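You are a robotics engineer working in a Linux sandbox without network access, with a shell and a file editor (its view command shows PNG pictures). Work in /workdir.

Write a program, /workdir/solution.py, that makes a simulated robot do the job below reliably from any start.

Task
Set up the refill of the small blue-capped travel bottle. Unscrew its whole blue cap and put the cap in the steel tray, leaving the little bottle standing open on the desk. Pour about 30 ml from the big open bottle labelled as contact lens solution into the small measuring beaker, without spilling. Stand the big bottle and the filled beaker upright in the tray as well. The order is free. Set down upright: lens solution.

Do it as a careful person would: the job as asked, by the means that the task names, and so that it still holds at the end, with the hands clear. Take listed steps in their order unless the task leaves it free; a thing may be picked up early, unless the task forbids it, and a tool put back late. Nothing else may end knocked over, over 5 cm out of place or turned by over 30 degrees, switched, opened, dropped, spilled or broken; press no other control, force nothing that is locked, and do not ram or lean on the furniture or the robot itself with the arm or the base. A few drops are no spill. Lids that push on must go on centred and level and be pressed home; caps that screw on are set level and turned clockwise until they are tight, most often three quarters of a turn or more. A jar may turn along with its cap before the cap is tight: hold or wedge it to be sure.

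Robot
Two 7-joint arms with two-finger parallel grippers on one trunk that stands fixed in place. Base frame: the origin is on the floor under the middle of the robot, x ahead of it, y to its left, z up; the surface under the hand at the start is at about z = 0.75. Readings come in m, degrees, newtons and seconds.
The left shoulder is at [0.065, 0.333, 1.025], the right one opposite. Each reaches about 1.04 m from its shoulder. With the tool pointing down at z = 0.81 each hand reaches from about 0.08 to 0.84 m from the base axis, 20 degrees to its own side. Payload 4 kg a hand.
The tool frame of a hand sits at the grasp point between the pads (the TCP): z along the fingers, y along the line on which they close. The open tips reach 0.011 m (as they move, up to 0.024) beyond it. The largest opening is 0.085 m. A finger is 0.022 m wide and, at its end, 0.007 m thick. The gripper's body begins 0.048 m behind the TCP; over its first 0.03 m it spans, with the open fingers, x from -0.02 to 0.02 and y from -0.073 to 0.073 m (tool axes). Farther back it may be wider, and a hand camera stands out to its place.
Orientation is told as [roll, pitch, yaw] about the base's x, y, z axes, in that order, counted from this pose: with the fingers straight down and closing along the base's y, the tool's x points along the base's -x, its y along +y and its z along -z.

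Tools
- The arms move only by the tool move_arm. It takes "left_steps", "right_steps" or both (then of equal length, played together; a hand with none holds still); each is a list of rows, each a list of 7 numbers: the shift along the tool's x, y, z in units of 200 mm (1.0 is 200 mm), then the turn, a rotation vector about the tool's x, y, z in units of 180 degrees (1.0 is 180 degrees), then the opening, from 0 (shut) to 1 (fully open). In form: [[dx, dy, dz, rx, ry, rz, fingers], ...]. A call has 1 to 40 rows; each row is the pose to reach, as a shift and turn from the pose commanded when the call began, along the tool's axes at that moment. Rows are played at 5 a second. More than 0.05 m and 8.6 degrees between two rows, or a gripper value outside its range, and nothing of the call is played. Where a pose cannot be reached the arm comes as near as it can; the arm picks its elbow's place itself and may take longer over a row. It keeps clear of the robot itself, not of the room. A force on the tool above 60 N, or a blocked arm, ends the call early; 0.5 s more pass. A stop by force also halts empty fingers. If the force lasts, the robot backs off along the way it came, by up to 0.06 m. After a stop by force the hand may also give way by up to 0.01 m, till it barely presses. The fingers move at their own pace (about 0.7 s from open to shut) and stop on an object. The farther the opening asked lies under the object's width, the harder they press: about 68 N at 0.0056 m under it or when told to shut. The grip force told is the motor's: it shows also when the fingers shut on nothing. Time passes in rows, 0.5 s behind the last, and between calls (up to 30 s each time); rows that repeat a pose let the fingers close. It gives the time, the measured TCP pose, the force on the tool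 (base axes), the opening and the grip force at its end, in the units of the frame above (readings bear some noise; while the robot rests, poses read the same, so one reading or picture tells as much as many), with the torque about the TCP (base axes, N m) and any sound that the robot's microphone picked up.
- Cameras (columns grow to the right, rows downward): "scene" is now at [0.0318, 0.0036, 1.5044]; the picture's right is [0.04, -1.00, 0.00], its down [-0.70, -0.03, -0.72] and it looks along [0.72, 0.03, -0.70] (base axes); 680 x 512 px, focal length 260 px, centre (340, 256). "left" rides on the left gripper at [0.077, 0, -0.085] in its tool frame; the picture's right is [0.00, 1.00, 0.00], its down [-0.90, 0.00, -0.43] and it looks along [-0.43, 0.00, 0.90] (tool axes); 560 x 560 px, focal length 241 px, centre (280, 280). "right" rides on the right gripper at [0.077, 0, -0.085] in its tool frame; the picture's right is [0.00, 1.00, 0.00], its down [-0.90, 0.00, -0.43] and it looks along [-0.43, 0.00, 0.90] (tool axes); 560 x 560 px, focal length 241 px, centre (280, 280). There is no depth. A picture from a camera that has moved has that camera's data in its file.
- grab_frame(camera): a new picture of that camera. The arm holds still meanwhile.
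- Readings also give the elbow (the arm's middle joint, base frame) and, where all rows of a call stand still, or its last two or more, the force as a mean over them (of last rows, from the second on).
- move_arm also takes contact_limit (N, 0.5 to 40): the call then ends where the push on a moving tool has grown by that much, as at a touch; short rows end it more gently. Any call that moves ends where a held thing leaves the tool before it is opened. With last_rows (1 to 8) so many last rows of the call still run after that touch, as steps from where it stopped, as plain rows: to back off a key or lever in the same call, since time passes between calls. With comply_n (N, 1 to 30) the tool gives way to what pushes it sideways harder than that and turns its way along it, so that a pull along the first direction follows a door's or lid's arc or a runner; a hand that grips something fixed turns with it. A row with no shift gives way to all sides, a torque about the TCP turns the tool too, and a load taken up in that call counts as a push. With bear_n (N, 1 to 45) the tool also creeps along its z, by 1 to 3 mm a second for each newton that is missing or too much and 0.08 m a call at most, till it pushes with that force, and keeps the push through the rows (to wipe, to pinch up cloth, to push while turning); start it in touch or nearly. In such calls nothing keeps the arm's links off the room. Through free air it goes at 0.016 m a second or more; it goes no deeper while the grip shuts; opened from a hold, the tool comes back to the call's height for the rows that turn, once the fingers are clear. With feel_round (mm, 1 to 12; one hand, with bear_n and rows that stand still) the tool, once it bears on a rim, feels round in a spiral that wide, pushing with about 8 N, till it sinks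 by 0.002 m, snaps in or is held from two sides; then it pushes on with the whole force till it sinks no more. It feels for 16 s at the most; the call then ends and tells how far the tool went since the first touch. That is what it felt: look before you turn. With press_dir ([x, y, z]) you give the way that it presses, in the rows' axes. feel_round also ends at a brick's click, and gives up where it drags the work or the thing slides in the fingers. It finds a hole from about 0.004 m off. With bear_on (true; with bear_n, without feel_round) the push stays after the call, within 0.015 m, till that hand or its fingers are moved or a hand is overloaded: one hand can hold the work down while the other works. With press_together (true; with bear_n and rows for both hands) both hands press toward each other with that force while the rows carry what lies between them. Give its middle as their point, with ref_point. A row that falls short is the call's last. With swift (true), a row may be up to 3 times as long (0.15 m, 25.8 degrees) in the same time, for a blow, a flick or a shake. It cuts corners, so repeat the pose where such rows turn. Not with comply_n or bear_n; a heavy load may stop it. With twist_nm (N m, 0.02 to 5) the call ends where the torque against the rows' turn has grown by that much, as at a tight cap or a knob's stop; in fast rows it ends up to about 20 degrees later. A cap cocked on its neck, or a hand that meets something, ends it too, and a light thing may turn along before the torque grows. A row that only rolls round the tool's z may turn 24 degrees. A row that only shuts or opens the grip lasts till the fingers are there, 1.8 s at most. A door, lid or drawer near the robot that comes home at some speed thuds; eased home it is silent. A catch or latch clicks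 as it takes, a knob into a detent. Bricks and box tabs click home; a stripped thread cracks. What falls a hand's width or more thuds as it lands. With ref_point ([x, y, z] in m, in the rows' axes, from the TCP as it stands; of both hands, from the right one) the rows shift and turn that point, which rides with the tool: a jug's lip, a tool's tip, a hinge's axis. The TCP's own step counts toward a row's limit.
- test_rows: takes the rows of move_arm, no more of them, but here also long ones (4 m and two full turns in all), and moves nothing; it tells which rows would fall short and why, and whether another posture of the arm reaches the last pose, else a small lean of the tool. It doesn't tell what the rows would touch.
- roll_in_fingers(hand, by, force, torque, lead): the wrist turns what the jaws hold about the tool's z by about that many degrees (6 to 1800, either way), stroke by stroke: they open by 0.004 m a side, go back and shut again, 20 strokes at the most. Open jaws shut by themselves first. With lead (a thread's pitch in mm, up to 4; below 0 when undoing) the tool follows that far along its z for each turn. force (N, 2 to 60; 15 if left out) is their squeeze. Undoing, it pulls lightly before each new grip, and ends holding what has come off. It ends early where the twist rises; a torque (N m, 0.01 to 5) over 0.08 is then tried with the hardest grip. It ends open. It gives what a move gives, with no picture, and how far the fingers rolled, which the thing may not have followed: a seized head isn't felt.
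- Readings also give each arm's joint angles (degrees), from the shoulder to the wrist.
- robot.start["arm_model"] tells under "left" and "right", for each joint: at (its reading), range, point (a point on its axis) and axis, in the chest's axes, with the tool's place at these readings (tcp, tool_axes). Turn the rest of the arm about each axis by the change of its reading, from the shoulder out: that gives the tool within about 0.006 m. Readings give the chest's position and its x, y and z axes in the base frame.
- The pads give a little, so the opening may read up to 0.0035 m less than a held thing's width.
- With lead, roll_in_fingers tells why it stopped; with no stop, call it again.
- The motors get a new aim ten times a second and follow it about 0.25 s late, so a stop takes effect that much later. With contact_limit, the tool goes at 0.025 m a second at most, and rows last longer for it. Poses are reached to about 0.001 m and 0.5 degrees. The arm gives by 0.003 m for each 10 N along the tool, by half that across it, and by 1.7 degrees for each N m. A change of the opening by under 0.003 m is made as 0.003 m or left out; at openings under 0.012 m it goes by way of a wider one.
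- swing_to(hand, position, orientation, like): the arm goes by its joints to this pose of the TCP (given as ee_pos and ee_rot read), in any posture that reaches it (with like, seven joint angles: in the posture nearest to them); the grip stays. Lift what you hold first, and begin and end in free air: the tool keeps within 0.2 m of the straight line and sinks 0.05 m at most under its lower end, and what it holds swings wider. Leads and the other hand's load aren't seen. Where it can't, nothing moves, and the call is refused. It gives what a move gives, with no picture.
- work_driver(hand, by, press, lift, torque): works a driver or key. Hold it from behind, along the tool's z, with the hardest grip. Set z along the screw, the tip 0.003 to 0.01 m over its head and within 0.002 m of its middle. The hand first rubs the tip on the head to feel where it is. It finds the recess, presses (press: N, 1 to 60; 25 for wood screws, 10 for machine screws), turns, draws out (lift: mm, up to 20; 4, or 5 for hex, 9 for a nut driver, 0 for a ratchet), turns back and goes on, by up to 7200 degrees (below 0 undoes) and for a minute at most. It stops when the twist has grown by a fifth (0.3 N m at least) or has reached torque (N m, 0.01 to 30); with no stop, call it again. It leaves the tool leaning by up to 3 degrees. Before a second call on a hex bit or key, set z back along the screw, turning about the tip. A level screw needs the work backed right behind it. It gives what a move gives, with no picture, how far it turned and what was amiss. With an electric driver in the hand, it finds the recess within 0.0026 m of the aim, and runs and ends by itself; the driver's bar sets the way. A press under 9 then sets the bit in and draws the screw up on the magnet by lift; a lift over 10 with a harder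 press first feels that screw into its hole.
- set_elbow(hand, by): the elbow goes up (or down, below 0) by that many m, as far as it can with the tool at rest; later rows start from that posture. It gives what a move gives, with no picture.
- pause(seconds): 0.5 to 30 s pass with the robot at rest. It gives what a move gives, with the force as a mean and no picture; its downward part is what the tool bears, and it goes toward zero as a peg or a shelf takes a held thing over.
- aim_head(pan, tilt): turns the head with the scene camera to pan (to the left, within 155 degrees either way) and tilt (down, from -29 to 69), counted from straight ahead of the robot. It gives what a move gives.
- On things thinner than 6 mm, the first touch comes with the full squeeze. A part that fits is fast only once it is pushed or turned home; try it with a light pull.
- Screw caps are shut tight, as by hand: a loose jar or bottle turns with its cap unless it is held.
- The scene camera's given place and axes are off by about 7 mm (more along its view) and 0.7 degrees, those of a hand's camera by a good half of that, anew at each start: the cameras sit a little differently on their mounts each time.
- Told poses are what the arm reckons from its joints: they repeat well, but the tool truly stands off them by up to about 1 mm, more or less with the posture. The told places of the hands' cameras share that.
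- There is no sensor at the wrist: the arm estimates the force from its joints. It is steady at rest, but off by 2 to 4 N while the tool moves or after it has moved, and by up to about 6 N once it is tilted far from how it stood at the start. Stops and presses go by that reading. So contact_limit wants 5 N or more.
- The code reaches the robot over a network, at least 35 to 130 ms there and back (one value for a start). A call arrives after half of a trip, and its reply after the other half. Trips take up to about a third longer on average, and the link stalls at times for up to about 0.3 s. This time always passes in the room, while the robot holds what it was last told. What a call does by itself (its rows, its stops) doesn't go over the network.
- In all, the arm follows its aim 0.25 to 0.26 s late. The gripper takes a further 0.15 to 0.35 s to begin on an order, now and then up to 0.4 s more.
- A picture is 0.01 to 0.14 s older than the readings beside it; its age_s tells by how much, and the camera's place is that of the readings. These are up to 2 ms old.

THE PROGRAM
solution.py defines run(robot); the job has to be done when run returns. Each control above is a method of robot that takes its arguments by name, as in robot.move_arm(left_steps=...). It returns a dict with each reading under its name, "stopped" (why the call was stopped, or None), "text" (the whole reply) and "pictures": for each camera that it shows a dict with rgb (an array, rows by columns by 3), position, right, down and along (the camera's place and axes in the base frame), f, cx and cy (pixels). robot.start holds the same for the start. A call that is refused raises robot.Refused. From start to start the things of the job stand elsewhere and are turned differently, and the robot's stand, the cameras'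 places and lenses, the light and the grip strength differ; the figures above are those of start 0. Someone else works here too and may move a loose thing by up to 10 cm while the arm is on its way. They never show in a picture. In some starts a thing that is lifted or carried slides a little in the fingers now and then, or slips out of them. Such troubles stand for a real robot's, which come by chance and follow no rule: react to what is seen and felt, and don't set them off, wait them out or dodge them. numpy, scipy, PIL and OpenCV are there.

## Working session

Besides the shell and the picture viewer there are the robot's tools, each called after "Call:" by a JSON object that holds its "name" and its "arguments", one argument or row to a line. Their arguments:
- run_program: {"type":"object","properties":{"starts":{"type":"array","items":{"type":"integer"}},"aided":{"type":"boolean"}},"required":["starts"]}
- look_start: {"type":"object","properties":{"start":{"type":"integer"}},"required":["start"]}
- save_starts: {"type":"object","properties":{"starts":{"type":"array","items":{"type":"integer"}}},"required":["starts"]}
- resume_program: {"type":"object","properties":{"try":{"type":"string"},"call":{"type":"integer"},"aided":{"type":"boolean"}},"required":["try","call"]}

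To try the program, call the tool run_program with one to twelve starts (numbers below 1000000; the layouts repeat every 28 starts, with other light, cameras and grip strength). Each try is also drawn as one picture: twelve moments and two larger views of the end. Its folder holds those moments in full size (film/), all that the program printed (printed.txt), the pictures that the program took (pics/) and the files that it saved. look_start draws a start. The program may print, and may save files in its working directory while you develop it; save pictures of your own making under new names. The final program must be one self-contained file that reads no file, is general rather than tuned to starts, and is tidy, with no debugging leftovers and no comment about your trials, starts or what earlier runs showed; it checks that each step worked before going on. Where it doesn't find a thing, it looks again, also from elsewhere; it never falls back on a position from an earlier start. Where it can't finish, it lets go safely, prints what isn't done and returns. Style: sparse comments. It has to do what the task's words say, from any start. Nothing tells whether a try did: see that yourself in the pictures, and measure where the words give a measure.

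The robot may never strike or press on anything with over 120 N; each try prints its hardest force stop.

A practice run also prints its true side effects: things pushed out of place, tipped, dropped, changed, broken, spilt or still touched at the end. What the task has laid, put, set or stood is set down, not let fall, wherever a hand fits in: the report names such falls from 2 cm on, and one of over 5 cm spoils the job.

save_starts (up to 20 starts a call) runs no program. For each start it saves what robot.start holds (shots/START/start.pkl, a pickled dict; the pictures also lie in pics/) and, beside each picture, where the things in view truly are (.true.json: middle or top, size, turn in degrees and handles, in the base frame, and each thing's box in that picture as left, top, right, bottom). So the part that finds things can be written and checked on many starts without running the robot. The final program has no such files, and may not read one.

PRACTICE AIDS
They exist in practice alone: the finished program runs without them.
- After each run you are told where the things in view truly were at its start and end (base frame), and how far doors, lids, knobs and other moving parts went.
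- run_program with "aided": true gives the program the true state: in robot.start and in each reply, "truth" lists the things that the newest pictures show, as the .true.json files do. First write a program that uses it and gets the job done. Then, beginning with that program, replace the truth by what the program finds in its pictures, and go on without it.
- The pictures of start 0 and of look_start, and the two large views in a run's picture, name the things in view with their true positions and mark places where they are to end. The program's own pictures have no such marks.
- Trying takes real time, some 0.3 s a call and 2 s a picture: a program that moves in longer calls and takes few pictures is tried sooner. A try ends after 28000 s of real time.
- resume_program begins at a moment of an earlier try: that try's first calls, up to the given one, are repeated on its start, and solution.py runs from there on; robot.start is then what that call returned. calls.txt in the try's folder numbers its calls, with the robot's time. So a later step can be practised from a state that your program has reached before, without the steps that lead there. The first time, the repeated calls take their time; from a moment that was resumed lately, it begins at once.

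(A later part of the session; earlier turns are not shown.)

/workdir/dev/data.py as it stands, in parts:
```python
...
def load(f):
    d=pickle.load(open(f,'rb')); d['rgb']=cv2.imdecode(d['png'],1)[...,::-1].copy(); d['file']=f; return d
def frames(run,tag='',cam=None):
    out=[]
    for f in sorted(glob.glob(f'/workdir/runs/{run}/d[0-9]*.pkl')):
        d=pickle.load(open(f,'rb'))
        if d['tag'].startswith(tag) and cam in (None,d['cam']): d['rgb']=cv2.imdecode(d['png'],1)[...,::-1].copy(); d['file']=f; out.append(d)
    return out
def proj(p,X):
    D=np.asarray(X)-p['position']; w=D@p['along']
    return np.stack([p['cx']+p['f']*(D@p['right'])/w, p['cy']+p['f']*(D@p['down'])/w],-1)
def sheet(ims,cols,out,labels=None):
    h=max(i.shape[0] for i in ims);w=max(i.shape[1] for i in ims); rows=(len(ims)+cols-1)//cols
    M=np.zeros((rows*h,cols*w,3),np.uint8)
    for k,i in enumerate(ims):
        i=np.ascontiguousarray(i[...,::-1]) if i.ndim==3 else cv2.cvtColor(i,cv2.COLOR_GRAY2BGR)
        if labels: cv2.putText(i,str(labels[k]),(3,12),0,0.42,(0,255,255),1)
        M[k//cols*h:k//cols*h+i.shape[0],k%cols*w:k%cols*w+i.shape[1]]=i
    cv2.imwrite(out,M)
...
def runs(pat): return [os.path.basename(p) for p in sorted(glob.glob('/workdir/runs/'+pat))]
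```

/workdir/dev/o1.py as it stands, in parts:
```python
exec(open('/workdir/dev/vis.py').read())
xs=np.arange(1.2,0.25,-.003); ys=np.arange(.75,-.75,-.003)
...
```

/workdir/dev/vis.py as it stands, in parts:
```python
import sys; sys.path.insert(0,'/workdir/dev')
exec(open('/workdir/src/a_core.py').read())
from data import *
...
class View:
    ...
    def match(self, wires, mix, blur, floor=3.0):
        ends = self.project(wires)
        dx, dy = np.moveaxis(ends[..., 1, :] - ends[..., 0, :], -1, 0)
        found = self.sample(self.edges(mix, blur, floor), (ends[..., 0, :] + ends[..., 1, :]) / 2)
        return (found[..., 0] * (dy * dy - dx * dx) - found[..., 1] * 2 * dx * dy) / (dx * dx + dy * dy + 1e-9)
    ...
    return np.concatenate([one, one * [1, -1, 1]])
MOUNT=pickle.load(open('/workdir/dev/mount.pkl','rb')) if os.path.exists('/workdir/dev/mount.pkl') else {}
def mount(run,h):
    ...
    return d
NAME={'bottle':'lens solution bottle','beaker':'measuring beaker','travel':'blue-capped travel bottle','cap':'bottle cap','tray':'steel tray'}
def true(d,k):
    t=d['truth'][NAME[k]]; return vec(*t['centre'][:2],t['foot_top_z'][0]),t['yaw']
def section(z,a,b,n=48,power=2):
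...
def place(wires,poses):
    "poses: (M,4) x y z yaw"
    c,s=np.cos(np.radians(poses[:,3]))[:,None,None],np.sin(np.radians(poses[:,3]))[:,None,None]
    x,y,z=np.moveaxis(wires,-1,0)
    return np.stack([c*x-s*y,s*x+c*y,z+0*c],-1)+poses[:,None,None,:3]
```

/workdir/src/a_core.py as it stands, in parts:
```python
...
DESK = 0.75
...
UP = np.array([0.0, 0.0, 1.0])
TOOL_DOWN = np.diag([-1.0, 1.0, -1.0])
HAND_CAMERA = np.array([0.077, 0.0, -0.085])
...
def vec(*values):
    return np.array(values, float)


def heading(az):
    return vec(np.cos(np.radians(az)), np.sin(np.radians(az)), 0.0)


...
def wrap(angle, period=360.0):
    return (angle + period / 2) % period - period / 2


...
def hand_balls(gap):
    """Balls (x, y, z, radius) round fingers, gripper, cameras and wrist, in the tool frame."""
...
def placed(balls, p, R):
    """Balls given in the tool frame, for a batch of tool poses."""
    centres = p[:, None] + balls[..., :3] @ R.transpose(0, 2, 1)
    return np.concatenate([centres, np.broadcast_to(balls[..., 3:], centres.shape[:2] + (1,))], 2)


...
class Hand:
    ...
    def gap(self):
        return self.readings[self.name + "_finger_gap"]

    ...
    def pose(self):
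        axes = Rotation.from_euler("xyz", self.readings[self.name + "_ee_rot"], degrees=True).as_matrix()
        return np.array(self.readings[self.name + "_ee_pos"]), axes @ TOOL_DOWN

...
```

View /workdir/v/a.png

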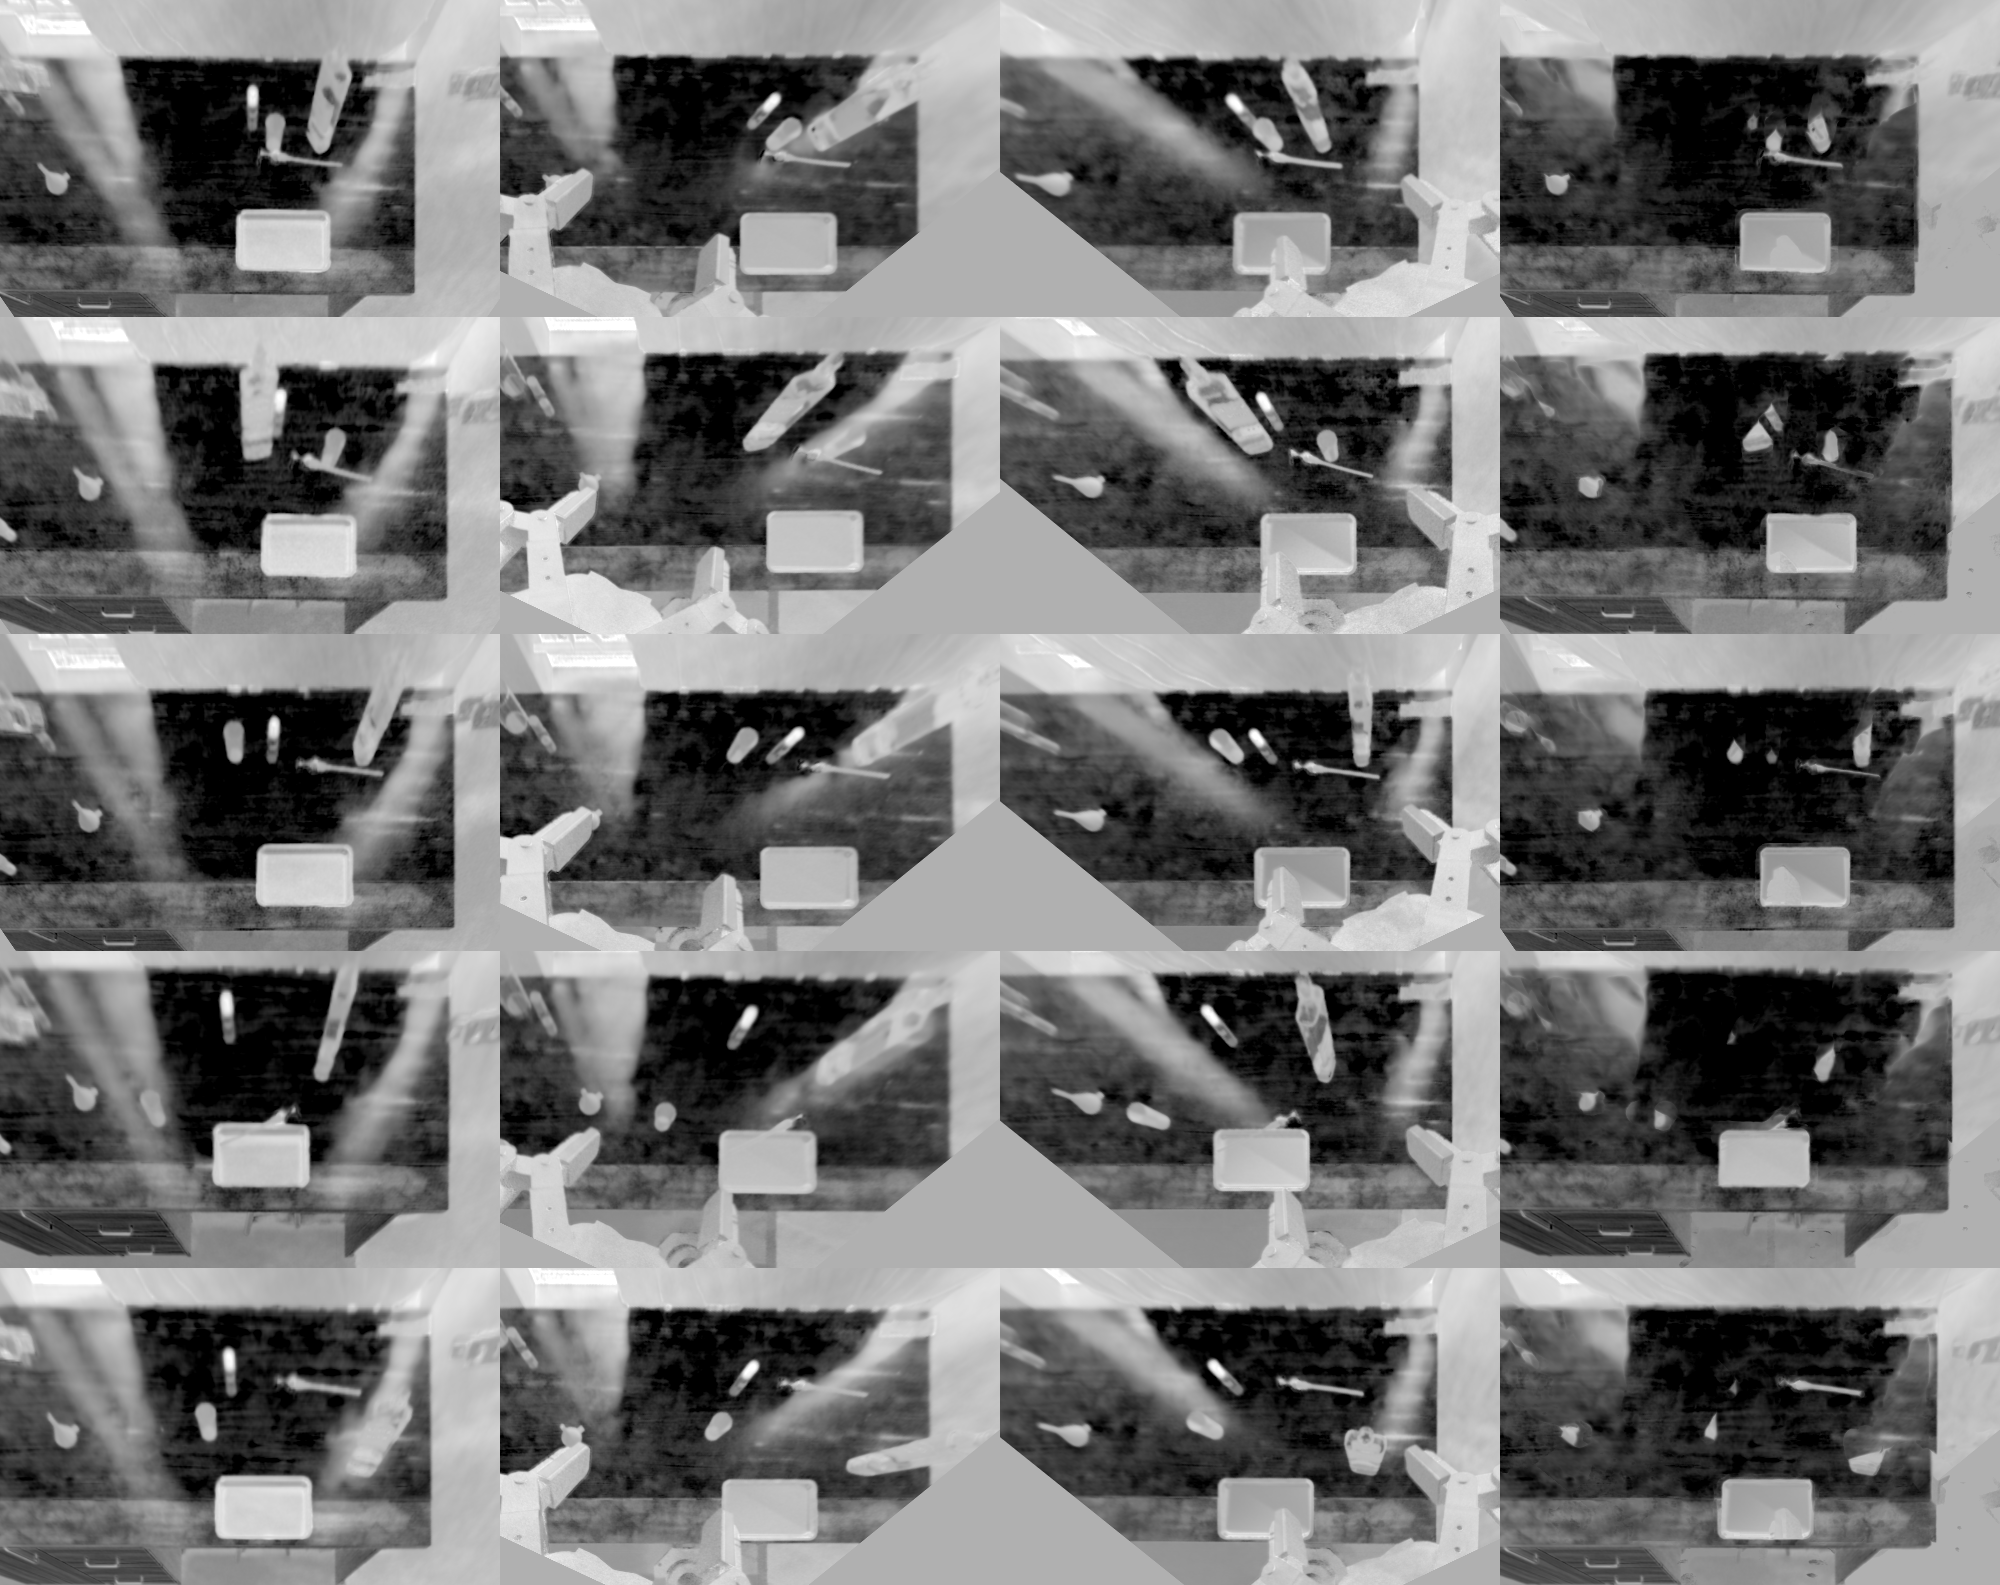

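```bash
cd /workdir && cat > src/b_see.py <<'E'


PALE, COLOUR = ((0.0, 0.3, 0.7),), ((0.6, 0.0, 0.0), (0.0, 0.6, 0.0), (0.0, 0.0, 0.6))


def section(z, a, b, n, power=2.0):
    """Points round a level superellipse."""
    c, s = a * np.cos(np.arange(n) * 2 * np.pi / n), b * np.sin(np.arange(n) * 2 * np.pi / n)
    scale = (np.abs(c / a) ** power + np.abs(s / b) ** power) ** (-1 / power)
    return np.column_stack([c * scale, s * scale, np.full(n, z)])


def loop(points):
    """A short wire through each point of a closed line."""
    tangents = np.roll(points, -1, 0) - np.roll(points, 1, 0)
    return np.stack([points - tangents * 0.05, points + tangents * 0.05], 1)


def line(start, end, n):
    points = np.linspace(start, end, n + 1, axis=-2)
    return np.stack([points[..., :-1, :], points[..., 1:, :]], -2)


def pad_wires(half):
    one = np.concatenate([line((0.0095, half + 0.0005, 0.0093), (0.0095, half + 0.005, 0.0093), 4),
                          line((0.007, half, 0.0103), (-0.006, half, 0.0103), 6),
                          line((-0.0105, half, 0.005), (-0.0105, half, -0.022), 10),
                          line((0.0105, half + 0.0067, 0.006), (0.0105, half + 0.0067, -0.001), 3)])
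    return np.concatenate([one, one * [1, -1, 1]])


def climb(score, start, steps, reach=2, rounds=3):
    """The best place near start and its score: a grid of so many steps each way, then finer ones."""
    best = np.array(start, float)
    for k in range(rounds):
        spans = [np.arange(-n, n + 1) * step / 2 ** k if step else [0.0]
                 for step, n in zip(steps, np.broadcast_to(1 if k else reach, len(steps)))]
        tried = best + np.array(list(itertools.product(*spans)))
        values = np.concatenate([score(tried[at:at + 4000]) for at in range(0, len(tried), 4000)])
        best = tried[values.argmax()]
    return best, float(values.max())


class View:
    """A picture, its camera, and maps of its edges, bright lines and tints. The robot's own balls are blanked."""

    def __init__(self, picture, position, balls=()):
        self.rgb, self.position, self.maps = picture["rgb"].astype(np.float32), position, {}
        self.axes = np.column_stack([picture["right"], picture["down"], picture["along"]])
        self.f, self.centre = picture["f"], np.float32([picture["cx"], picture["cy"]]) - 0.5
        height, width = self.rgb.shape[:2]
        pixels = np.dstack(np.meshgrid(np.arange(1.5, width, 4), np.arange(1.5, height, 4)))
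        rays = np.dstack([(pixels - self.centre) / self.f, np.ones(pixels.shape[:2])]) @ self.axes.T
        rays /= np.linalg.norm(rays, axis=2, keepdims=True)
        free = np.ones(rays.shape[:2], np.float32)
        for *centre, radius in balls:
            away = centre - position
            if away @ away > 1.5 * radius ** 2:
                free[rays @ away > np.sqrt(away @ away - radius ** 2)] = 0
        self.free = cv2.resize(free, (width, height))

    def pixels(self, local):
        return self.centre + np.float32(self.f) * local[..., :2] / np.maximum(local[..., 2:], np.float32(0.01))

    def sample(self, image, points):
        """Values of a map at a table of points in the base frame."""
        return cv2.remap(image, self.pixels(np.float32((points - self.position) @ self.axes)), None, cv2.INTER_LINEAR)

    def map(self, make, *arguments):
        if (make, arguments) not in self.maps:
            self.maps[make, arguments] = make(self, *arguments)
        return self.maps[make, arguments]

    def edges(self, blur, mixes):
        """How strongly and which way the picture steps at each pixel, as a doubled angle."""
        tensor = 0
        for mix in mixes:
            grey = cv2.GaussianBlur(self.rgb @ np.float32(mix), (0, 0), 0.6)
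            gx, gy = cv2.Scharr(grey, -1, 1, 0) / 32, cv2.Scharr(grey, -1, 0, 1) / 32
            tensor = tensor + np.dstack([gx * gx - gy * gy, 2 * gx * gy, gx * gx + gy * gy])
        tensor = cv2.GaussianBlur(tensor, (0, 0), blur)
        contrast = (tensor[..., 2] + cv2.GaussianBlur(tensor[..., 2], (0, 0), 2 * blur + 1)) / 2 + 6
        return tensor * np.float32([1, 1, 0]) * (self.free / contrast)[..., None]

    def ridges(self, blur):
        """Like edges, for thin bright lines."""
        grey = cv2.GaussianBlur(self.rgb @ np.float32(PALE[0]), (0, 0), blur)
        xx, yy, xy = (cv2.Sobel(grey, -1, *order) * (-blur ** 2 / 4) for order in ((2, 0), (0, 2), (1, 1)))
        contrast = np.sqrt(cv2.GaussianBlur(xx * xx + yy * yy + 2 * xy * xy, (0, 0), 3 * blur)) + 3
        return np.dstack([(xx - yy) / 2, xy, (xx + yy) / 2]) * (self.free / contrast)[..., None]

    def tint(self):
        """Blue against red: low on wood, about nought on glass and steel, high on the cap."""
        red, green, blue = np.moveaxis(np.log(cv2.GaussianBlur(self.rgb, (0, 0), 0.7) + 4), -1, 0)
        return 0.6 * blue + 0.4 * green - red


class Sight:
    """Compares a view with a model at many poses; each method gives one mean for each pose."""

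    def __init__(self, view, feet, axes, blur):
        self.view, self.blur = view, blur
        self.turns = np.float32(np.swapaxes(axes, -1, -2) @ view.axes)
        self.shifts = np.float32((feet - view.position) @ view.axes)[:, None]
        self.eye = -(self.turns @ np.swapaxes(self.shifts, 1, 2))[..., 0]

    def pixels(self, points):
        return self.view.pixels(np.float32(points) @ self.turns + self.shifts)

    def along(self, image, wires):
        first, last = self.pixels(wires[..., 0, :]), self.pixels(wires[..., 1, :])
        dx, dy = np.moveaxis(last - first, -1, 0)
        a, b, c = np.moveaxis(cv2.remap(image, (first + last) / 2, None, cv2.INTER_LINEAR), -1, 0)
        return (c + (a * (dy * dy - dx * dx) - 2 * b * dx * dy) / (dx * dx + dy * dy + 1e-9)).mean(-1)

    def edge(self, wires, mixes=PALE):
        return self.along(self.view.map(View.edges, self.blur, mixes), wires)

    def ridge(self, wires):
        return self.along(self.view.map(View.ridges, self.blur + 0.2), wires)

    def tint(self, points, low, high):
        """The share of the points that lie on a tint above the ramp from low to high."""
        pixels = self.pixels(points)
        tint, free = (cv2.remap(image, pixels, None, cv2.INTER_LINEAR) for image in (self.view.map(View.tint), self.view.free))
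        return (np.clip((tint - low) / (high - low), 0, 1) * free + (1 - free) / 2).mean(-1)

    def sides(self, lower, upper, n):
        """The two lines that bound, from here, the wall between two sections."""
        across = (self.eye[:, :1] * upper[:, 1] - self.eye[:, 1:2] * upper[:, 0]) / \
            ((self.eye[:, :2] ** 2).sum(1, keepdims=True) - self.eye[:, :2] @ upper[:, :2].T + 1e-9)
        return np.concatenate([line(lower[k], upper[k], n) for k in (across.argmin(1), across.argmax(1))], 1)

    def half(self, points, side):
        """The near (1) or far (-1) half of a section."""
        middle = (self.eye[:, :2] @ points[:, :2].T * side).argmax(1)
        return loop(points)[(middle[:, None] + np.arange(-len(points) // 4, len(points) // 4 + 1)) % len(points)]

    def halo(self, z, radius, n=10):
        """Points on a circle round the axis that faces the camera."""
        toward = self.eye - UP * z
        across = np.cross(toward, UP) + 1e-6
        basis = np.stack([across, np.cross(toward, across)], 1)
        return section(0, radius, radius, n)[:, :2] @ (basis / np.linalg.norm(basis, axis=2, keepdims=True)) + UP * z


def flask(z, n=32):
    return section(z, 0.0407, 0.0215, n, 3.6)


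def circle(z, radius, n=24):
    return section(z, radius, radius, n)


def neck_match(s):
    return 0.6 * s.ridge(loop(flask(0.17))) + 0.4 * s.ridge(loop(circle(0.192, 0.0141, 16)))


def bottle_match(s):
    return 0.6 * neck_match(s) + 0.3 * s.edge(s.sides(flask(0.01), flask(0.16), 7)) + 0.1 * s.edge(s.half(flask(0.003, 16), 1))


def rim_match(s):
    return s.ridge(loop(circle(0.0623, 0.0245, 32)))


def beaker_match(s):
    outline = s.edge(s.sides(circle(0.004, 0.021), circle(0.056, 0.0247), 4)) + s.edge(loop(circle(0.001, 0.0203, 16)))
    return 0.5 * rim_match(s) + 0.25 * outline + 0.3 * (s.tint(s.halo(0.031, 0.012, 6), -0.7, -0.3) - 1)


def blue_match(s, bottom):
    lower, upper = circle(bottom, 0.0115), circle(bottom + 0.0255, 0.0115)
    outline = np.concatenate([s.sides(lower, upper, 5), s.half(lower, 1), s.half(upper, -1)], 1)
    inside, outside = s.halo(bottom + 0.013, 0.006, 6), s.halo(bottom + 0.013, 0.024)
    return 0.5 * s.edge(outline, COLOUR) + 0.6 * (s.tint(inside, -0.05, 0.45) - s.tint(outside, -0.05, 0.45))


def vial_match(s):
    body = s.edge(s.sides(circle(0.004, 0.0137), circle(0.056, 0.0137), 7))
    return 0.7 * body + 0.3 * s.edge(s.half(circle(0.001, 0.0135), 1))


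def tray_match(s):
    inside, rim, outside = (section(0.017, 0.135 + more, 0.085 + more, 48, 14.0) for more in (-0.008, 0, 0.01))
    return 0.6 * s.edge(loop(rim), COLOUR) + 0.6 * (s.tint(inside, -0.7, -0.1) - s.tint(outside, -0.7, -0.1))


MATCHES = {"bottle": bottle_match, "beaker": beaker_match, "travel": lambda s: blue_match(s, 0.064), "vial": vial_match,
           "cap": lambda s: blue_match(s, 0.0), "tray": tray_match}


def scores(view, match, poses, blur):
    """Scores for poses (x, y, z, yaw)."""
    return match(Sight(view, poses[:, :3], Rotation.from_rotvec(np.radians(poses[:, 3:]) * UP).as_matrix(), blur))
E
cat > dev/v2.py <<'E'
import sys,time; sys.path.insert(0,'/workdir/dev')
exec(open('/workdir/src/a_core.py').read()); exec(open('/workdir/src/b_see.py').read())
from data import *
cv2.setNumThreads(1)
np.set_printoptions(precision=2,suppress=True,linewidth=200)
def tool(d,h=None):
    s=d['state'];h=h or d['cam']; return np.array(s[h+'_ee_pos']),Rotation.from_euler('xyz',s[h+'_ee_rot'],degrees=True).as_matrix()@TOOL_DOWN
MOUNT=pickle.load(open('/workdir/dev/mount.pkl','rb'))
def mount(run,h):
    if (run,h) not in MOUNT:
        d=frames(run,'survey',h)[0]; p,R=tool(d); v=View(d,p+R@HAND_CAMERA); W=pad_wires(d['state'][h+'_finger_gap']/2)
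        sc=lambda blur:(lambda t:Sight(v,p-t@R.T,R,blur).edge(W,COLOUR))
        t,_=climb(sc(1.5),[0,0,0],[.002]*3,8,1); MOUNT[run,h]=climb(sc(0.6),t,[.0006]*3,3,4)[0]+HAND_CAMERA
        pickle.dump(MOUNT,open('/workdir/dev/mount.pkl','wb'))
    return MOUNT[run,h]
def view(d):
    balls=np.concatenate([placed(hand_balls(d['state'][h+'_finger_gap']),*[a[None] for a in tool(d,h)])[0] for h in('left','right')])
    if d['cam']=='scene': return View(d,np.array(d['position']),balls)
    p,R=tool(d); return View(d,p+R@mount(d['file'].split('/')[-2],d['cam']),balls)
NAME={'bottle':'lens solution bottle','beaker':'measuring beaker','travel':'blue-capped travel bottle','vial':'blue-capped travel bottle','cap':'bottle cap','tray':'steel tray'}
def true(d,k):
    t=d['truth'][NAME[k]]; return vec(*t['centre'][:2],t['foot_top_z'][0],t['yaw'])
E
python3 - <<'E'
exec(open('/workdir/dev/v2.py').read())
ims=[]
for d in frames('011_start4','survey')[:2]+frames('011_start4','look')[1:5:3]+frames('011_start4','held travel st')+frames('011_start4','pour zero'):
    v=view(d); ims.append((v.rgb*1.3*(0.5+0.5*v.free[...,None])+np.array([80,0,0])*(1-v.free[...,None])).clip(0,255).astype('u1'))
sheet([cv2.resize(i,None,fx=.7,fy=.7) for i in ims],3,'v/a.png')
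E
```

```text
(no output)
```

View /workdir/v/a.png

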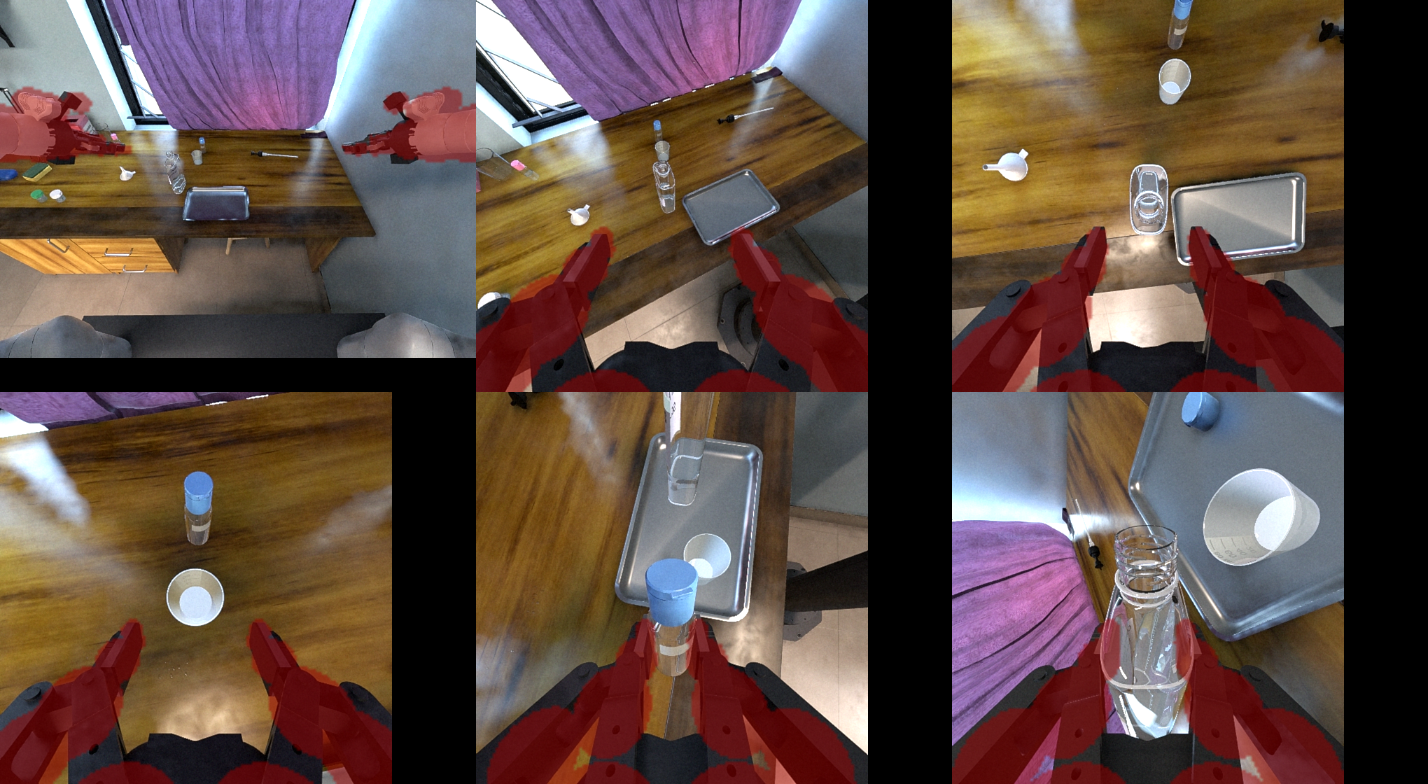

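```bash
cd /workdir && cat >> src/b_see.py <<'E'


def desk_grid(step, z=DESK, near=0.28, far=1.2, right=-0.75, left=0.7):
    x, y = np.meshgrid(np.arange(near, far, step), np.arange(right, left, step), indexing="ij")
    return np.dstack([x, y, np.full(x.shape, z)])


def wood_at(views, points):
    """Where any of the views shows bare wood."""
    return np.any([(view.sample(view.map(View.tint), points) < -0.55) & (view.sample(view.free, points) > 0.9)
                   for view in views], 0)


def search(views, match, grid, yaws, wanted, play=0.01):
    """The pose on the grid on which the views agree best, each with some play; its score; each view's own place."""
    step = grid[1, 0, 0] - grid[0, 0, 0]
    reach = int(round(play / step))
    disc = cv2.getStructuringElement(cv2.MORPH_ELLIPSE, (2 * reach + 1,) * 2)
    cells = cv2.dilate(np.uint8(wanted), disc) > 0
    maps = np.full((len(yaws), len(views), *cells.shape), -1, np.float32)
    for (i, yaw), (j, view) in itertools.product(enumerate(yaws), enumerate(views)):
        poses = np.column_stack([grid[cells], np.full(cells.sum(), yaw)])
        maps[i, j][cells] = np.concatenate([scores(view, match, poses[at:at + 4000], 0.8) for at in range(0, len(poses), 4000)])
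    agreed = np.array([np.mean([cv2.dilate(one, disc) for one in by_view], 0) for by_view in maps]) * wanted
    i, row, column = np.unravel_index(agreed.argmax(), agreed.shape)
    search.agreed = agreed
    close = np.linalg.norm(grid - grid[row, column], axis=2) <= play + step
    found = [climb(lambda poses: scores(view, match, poses, 0.6), np.append(grid[close][one[close].argmax()], yaws[i]),
                   (step / 2, step / 2, 0, (len(yaws) > 1) * (yaws[-1] - yaws[0]) / len(yaws) / 3)) for view, one in zip(views, maps[i])]
    return [np.array(part) for part in zip(*found)]
E
cat > dev/s1.py <<'E'
exec(open('/workdir/dev/v2.py').read())
kind=sys.argv[1]; tag=sys.argv[3] if len(sys.argv)>3 else 'survey'
for r in runs(sys.argv[2]):
    fr=frames(r,tag)[:3]; V=[view(d) for d in fr]; T=true(fr[0],kind); tray=true(fr[0],'tray'); t0=time.time()
    G=desk_grid(.004,far=tray[0]+.5,right=-.55,left=.6)
    if kind=='tray':
        G=desk_grid(.005,far=.8,right=-.45,left=.45); hands=V[1:]
        want=cv2.erode(np.uint8(~wood_at(V,G)),np.ones((19,33),'u1'))>0
        P,S=search(V,tray_match,G,np.arange(60,121,6.),want,.02)
    else:
        if len(V)==3:
            p,_=climb(lambda P:scores(V[0],tray_match,P,1.0),tray,[.004,.004,0,0],10); V[0].position=V[0].position+(tray-p)[:3]
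        h={'bottle':.03,'beaker':.03,'travel':.077}[kind]
        want=cv2.dilate(np.uint8(~wood_at(V,G+UP*h)),np.ones((3,3),'u1'))>0
        P,S=search(V,MATCHES[kind],G,np.arange(0,180,20.) if kind=='bottle' else [0.],want)
    A=search.agreed.max(0); far=np.linalg.norm(G[...,:2]-T[:2],axis=2)>.035; k=np.unravel_index((A*far).argmax(),A.shape)
    print(r[4:],'true %.2f false %.2f'%((A*~far).max(),(A*far).max()),G[k][:2],S,*((P[:,:2]-T[:2])*1000).round().astype(int),wrap(P[:,3]-T[3],180).round() if kind in('bottle','tray') else '','%d %.1fs'%(want.sum(),time.time()-t0))
E
export OMP_NUM_THREADS=1; (python3 dev/s1.py tray '012_*' > /tmp/a.txt; python3 dev/s1.py beaker '01[23]_*' >> /tmp/a.txt) & python3 dev/s1.py bottle '012_*' > /tmp/b.txt;  python3 dev/s1.py travel '012_*' >> /tmp/b.txt; wait; cat /tmp/a.txt /tmp/b.txt
```

```text
start28 true 0.95 false 0.61 [0.47 0.15] [0.99 0.91 0.92] [3 9] [0 4] [-1 -2] [-1. -1.  1.] 359 0.9s
start29 true 1.01 false 0.76 [0.49 0.06] [1.08 0.86 1.08] [-17  -4] [-2 -1] [ 1 -3] [-0.  0.  1.] 723 1.2s
start30 true 0.93 false 0.71 [ 0.52 -0.05] [1.02 0.83 0.96] [8 0] [ -1 -13] [ 3 -1] [ 0. -0.  0.] 413 0.9s
start31 true 0.95 false 0.71 [0.56 0.06] [0.92 1.   0.94] [19 -4] [1 6] [-2  1] [ 1. -2. -0.] 1034 1.4s
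start32 true 0.95 false 0.63 [0.61 0.08] [0.76 0.98 1.07] [-1  2] [0 4] [-1 -5] [ 1. -1.  0.] 1596 1.7s
start33 true 1.00 false 0.64 [ 0.47 -0.06] [1.07 1.05 0.91] [-1  4] [-2  1] [ 3 -4] [ 0. -0.  0.] 376 0.8s
start34 true 0.91 false 0.61 [ 0.47 -0.01] [0.93 0.94 0.91] [-7 -4] [0 0] [-1 -3] [ 0. -2. -0.] 410 0.8s
start35 true 0.87 false 0.60 [0.49 0.07] [0.85 0.9  0.85] [-4  6] [1 3] [-1  6] [ 1. -2. -1.] 378 0.9s
start36 true 0.94 false 0.60 [ 0.47 -0.13] [0.91 0.99 0.94] [ 0 -1] [6 3] [1 0] [0. 1. 0.] 728 1.3s
start37 true 0.98 false 0.64 [0.44 0.04] [1.08 0.96 0.9 ] [-6  2] [-2  5] [3 3] [ 1.  0. -0.] 444 0.8s
start38 true 0.91 false 0.69 [ 0.54 -0.09] [0.81 1.   0.98] [-3 -4] [-2  0] [-1 -6] [ 1. -0.  0.] 1538 1.9s
start39 true 0.99 false 0.69 [ 0.49 -0.17] [0.92 1.02 1.03] [-15   5] [ 3 -1] [1 1] [-2.  0.  0.] 802 1.2s
start28 true 0.76 false 0.38 [ 0.57 -0.11] [0.63 0.98 0.68] [6 2] [-1 -3] [-2 -4]  18274 1.4s
start29 true 0.89 false 0.41 [ 0.71 -0.21] [0.82 0.99 0.99] [2 1] [0 0] [ 1 -3]  16990 1.4s
start30 true 0.64 false 0.32 [0.67 0.01] [0.27 0.93 0.97] [-20  10] [ 2 -4] [1 2]  20489 1.4s
start31 true 0.85 false 0.34 [ 0.65 -0.21] [0.92 0.96 1.02] [2 6] [-1  7] [-2 -3]  18109 1.3s
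start32 true 0.76 false 0.36 [0.66 0.26] [0.87 0.91 0.81] [16 10] [-2  4] [ 0 -5]  21593 1.6s
start33 true 0.84 false 0.40 [ 0.8 -0.2] [0.84 0.97 0.92] [-7 -3] [ 0 -1] [-1 -3]  17137 1.4s
start34 true 0.84 false 0.37 [ 0.8  -0.06] [0.87 1.09 0.84] [5 0] [-1 -1] [ -3 -11]  18159 1.4s
start35 true 0.88 false 0.33 [ 0.7  -0.12] [0.95 1.   0.93] [10  2] [2 0] [-2  1]  18248 1.4s
start36 true 0.84 false 0.33 [ 0.7  -0.23] [0.92 1.   0.95] [-3  1] [2 2] [-1  2]  15512 1.3s
start37 true 0.76 false 0.25 [ 0.62 -0.19] [0.73 1.02 0.78] [-4 -1] [0 2] [ 2 -2]  14128 1.3s
start38 true 0.83 false 0.38 [ 0.93 -0.24] [0.94 0.99 0.9 ] [-4 -3] [0 0] [-4 -8]  21442 1.7s
start39 true 0.79 false 0.32 [ 0.81 -0.  ] [0.75 0.79 0.99] [-10  -1] [ 9 -1] [-3 -1]  18920 1.6s
start40 true 0.81 false 0.31 [ 0.74 -0.05] [0.81 1.05 0.86] [-2 -1] [1 2] [0 2]  16918 1.4s
start41 true 0.83 false 0.33 [ 0.88 -0.08] [0.82 0.97 0.89] [-6  1] [-6  5] [ 5 -1]  25446 2.2s
start42 true 0.53 false 0.31 [ 0.92 -0.12] [0.67 0.75 0.83] [19  8] [-3  8] [-4 -1]  20283 1.7s
start43 true 0.81 false 0.40 [0.81 0.04] [0.91 0.76 0.9 ] [0 0] [1 1] [1 2]  18162 1.4s
start44 true 0.88 false 0.34 [ 0.86 -0.33] [0.9  0.98 0.95] [-1 -3] [-2  0] [-4 -4]  13875 1.3s
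start45 true 0.56 false 0.33 [0.95 0.06] [0.64 1.03 0.66] [ 3 22] [ 2 -2] [ 3 -6]  17355 1.6s
start46 true 0.81 false 0.30 [ 0.71 -0.12] [0.71 1.04 0.95] [-13   0] [1 1] [5 0]  17768 1.5s
start47 true 0.84 false 0.32 [ 0.82 -0.22] [0.82 0.93 0.88] [3 3] [-3 -1] [ 0 -3]  18802 1.5s
start48 true 0.80 false 0.36 [0.65 0.19] [0.81 0.94 0.87] [11  5] [-1  2] [ 3 -1]  20320 1.6s
start49 true 0.84 false 0.33 [ 0.6  -0.01] [0.77 1.09 0.9 ] [ 2 -1] [1 2] [-3 -4]  19516 1.6s
start50 true 0.69 false 0.33 [ 0.85 -0.19] [0.86 0.71 0.84] [-2 -4] [-3  3] [-3 -2]  15194 1.4s
start51 true 0.84 false 0.30 [ 0.86 -0.15] [0.84 0.92 0.92] [-9  0] [-6 -1] [ 5 -8]  18152 1.6s
start28 true 0.70 false 0.26 [0.96 0.6 ] [0.78 0.85 0.8 ] [ 0 -1] [-5  1] [0 0] [ 1. -1.  1.] 18274 11.0s
start29 true 0.73 false 0.25 [0.99 0.37] [0.78 0.82 0.89] [4 0] [ 5 -7] [ 2 -1] [ 1.  2. -0.] 16990 10.3s
start30 true 0.69 false 0.26 [0.91 0.6 ] [0.87 0.79 0.86] [3 1] [ 2 -6] [1 3] [-1. -4.  1.] 20489 11.6s
start31 true 0.67 false 0.24 [0.87 0.39] [0.59 0.81 0.85] [8 1] [2 6] [-1 -1] [ 3.  1. -0.] 18109 12.3s
start32 true 0.52 false 0.28 [0.88 0.2 ] [0.44 0.89 0.69] [15 12] [1 3] [ 1 -3] [-1.  1. -1.] 21593 14.5s
start33 true 0.64 false 0.30 [ 0.82 -0.21] [0.72 0.79 0.83] [-6 -1] [ 3 -5] [ 0 -2] [-0. -2. -0.] 17137 11.6s
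start34 true 0.72 false 0.28 [ 0.76 -0.06] [0.62 0.91 0.84] [ 7 -1] [ 3 -3] [-2 -3] [-2. -1. -1.] 18159 12.1s
start35 true 0.65 false 0.24 [0.86 0.39] [0.71 0.73 0.9 ] [10 -4] [ 1 -3] [-1  1] [-2. -2.  3.] 18248 10.8s
start36 true 0.56 false 0.25 [0.87 0.36] [0.68 0.8  0.79] [2 0] [4 0] [-1  1] [-2.  1. -1.] 15512 9.0s
start37 true 0.64 false 0.24 [0.96 0.55] [0.65 0.78 0.88] [-4  4] [0 3] [ 2 -1] [-0.  1. -0.] 14128 7.7s
start38 true 0.66 false 0.27 [ 0.88 -0.24] [0.65 0.6  0.8 ] [ 3 -6] [ 4 -5] [-3 -1] [-1.  3.  0.] 21442 9.8s
start39 true 0.73 false 0.26 [ 0.86 -0.03] [0.7  0.87 0.79] [-7 -5] [ 8 -2] [-1 -1] [-2.  1.  2.] 18920 11.6s
start28 true 1.07 false 0.28 [ 0.96 -0.47] [1.14 1.18 0.98] [4 0] [-4 -2] [-1 -1]  19086 1.5s
start29 true 1.07 false 0.40 [0.91 0.6 ] [1.12 1.18 1.03] [6 2] [-2  0] [ 2 -2]  17173 1.4s
start30 true 1.12 false 0.34 [ 0.93 -0.48] [1.15 1.17 1.14] [5 2] [ 3 -4] [0 3]  21916 1.6s
start31 true 1.09 false 0.33 [0.79 0.03] [1.14 1.17 1.11] [1 8] [0 6] [-1 -3]  19564 1.7s
start32 true 1.07 false 0.29 [ 1.06 -0.47] [1.16 1.21 1.11] [20 10] [-1  5] [-1 -4]  22563 1.8s
start33 true 1.12 false 0.32 [ 0.75 -0.07] [1.16 1.16 1.14] [-6 -5] [ 1 -1] [-2 -3]  18501 1.5s
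start34 true 1.11 false 0.35 [0.62 0.32] [1.13 1.2  1.1 ] [ 5 -1] [0 0] [-5 -6]  19947 1.6s
start35 true 1.12 false 0.37 [0.62 0.18] [1.16 1.19 1.11] [15  2] [2 0] [-3  2]  18802 1.5s
start36 true 1.10 false 0.42 [0.58 0.12] [1.15 1.18 1.07] [-1  0] [3 2] [-2  1]  14642 1.4s
start37 true 1.08 false 0.35 [0.54 0.27] [1.11 1.18 1.06] [-8  0] [-1  3] [3 0]  14506 1.3s
start38 true 1.10 false 0.39 [0.52 0.14] [1.12 1.15 1.13] [-5 -3] [ 1 -1] [-10  -5]  23724 1.8s
start39 true 0.74 false 0.34 [0.91 0.59] [0.95 0.2  1.15] [-8 -6] [-11  12] [-4 -1]  19813 1.6s
```

```bash
cd /workdir && cat > dev/s2.py <<'E'
exec(open('/workdir/dev/v2.py').read())
rng=np.random.default_rng(0)
def refine(v,kind,start):
    m=MATCHES[kind]; yaw=4.0*(kind=='bottle')
    p,_=climb(lambda P:scores(v,m,P,1.6),start,(.002,.002,0,yaw),(8,8,0,3),1)
    return climb(lambda P:scores(v,m,P,0.8),p,(.001,.001,0,yaw/3),2,3)
for kind in sys.argv[1].split(','):
    R=[]
    for r in runs('01[01]_*'):
        for d in frames(r,'look '+kind):
            k=kind; T=true(d,kind)
            if kind=='travel' and true(d,'cap')[2]<.8: k='vial'
            if kind=='travel' and r.startswith('010') and k=='travel' and true(d,'cap')[2]>.8145: continue
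            v=view(d); p,s=refine(v,k,T+np.r_[rng.normal(size=2)*.004,0,rng.normal()*4])
            fs=[]
            for j in range(2):
                a=rng.uniform(0,360); fs.append(refine(v,k,T+np.append(heading(a)*rng.uniform(.04,.1),0))[1])
            e=(p-T)[:2]*1000; R.append((k,np.hypot(*e),s,max(fs),wrap(p[3]-T[3],180),d['file'][14:],np.linalg.norm(v.position-T[:3])))
    for k in set(x[0] for x in R):
        Q=[x for x in R if x[0]==k]; A=np.array([x[1:5] for x in Q])
        print(k,len(Q),'err',np.percentile(A[:,0],[50,90,100]),'score',np.percentile(A[:,1],[0,10,50]),'false',np.percentile(A[:,2],[50,90,100]),'yaw',np.abs(A[:,3]).max() if k=='bottle' else '')
        for x in sorted(Q,key=lambda x:x[2])[:3]+sorted(Q,key=lambda x:-x[1])[:2]: print('    %.1f %.2f %.2f'%x[1:4],x[5],'%.2f'%x[6])
E
export OMP_NUM_THREADS=1; python3 dev/s2.py bottle > /tmp/a.txt & python3 dev/s2.py beaker,travel,cap; wait; cat /tmp/a.txt
```

```text
beaker 38 err [0.92 1.66 2.53] score [0.8  0.92 1.02] false [0.06 0.16 0.17] yaw 
    1.2 0.80 0.05 011_start5/d035.pkl 0.21
    1.7 0.86 0.14 010_start14/d013.pkl 0.22
    1.0 0.90 0.14 011_start7/d050.pkl 0.22
    2.5 1.07 0.05 010_start14/d012.pkl 0.27
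    2.0 1.09 -0.01 011_start5/d029.pkl 0.22
travel 28 err [1.46 4.01 4.43] score [1.02 1.08 1.13] false [0.19 0.34 0.42] yaw 
    1.6 1.02 0.42 011_start5/d003.pkl 0.26
    3.9 1.08 0.13 010_start14/d109.pkl 0.25
    1.1 1.08 0.34 011_start5/d004.pkl 0.20
    4.4 1.21 0.12 011_start22/d003.pkl 0.25
    4.3 1.18 0.29 011_start22/d004.pkl 0.20
vial 8 err [1.4  2.27 2.41] score [0.89 0.89 0.98] false [0.24 0.54 0.54] yaw 
    2.4 0.89 0.23 011_start22/d015.pkl 0.20
    1.0 0.89 0.13 011_start4/d033.pkl 0.19
    1.9 0.96 0.54 011_start1/d015.pkl 0.20
    2.4 0.89 0.23 011_start22/d015.pkl 0.20
    2.2 0.99 0.08 011_start5/d015.pkl 0.20
cap 11 err [0.89 3.08 3.58] score [0.52 0.63 0.83] false [0.23 0.31 0.68] yaw 
    1.5 0.52 0.30 011_start1/d013.pkl 0.18
    0.3 0.63 0.19 011_start17/d013.pkl 0.19
    0.5 0.66 0.29 011_start3/d013.pkl 0.18
    3.6 1.05 0.68 010_start2/d075.pkl 0.20
    3.1 0.95 0.09 010_start2/d070.pkl 0.25
bottle 70 err [1.04 3.87 9.47] score [0.34 0.61 0.83] false [0.23 0.34 0.52] yaw 20.019513583143066
    9.5 0.34 0.17 011_start5/d024.pkl 0.38
    0.4 0.44 0.14 011_start22/d024.pkl 0.37
    0.9 0.46 0.27 011_start1/d019.pkl 0.43
    9.5 0.34 0.17 011_start5/d024.pkl 0.38
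    6.2 0.70 0.22 011_start22/d037.pkl 0.33
```

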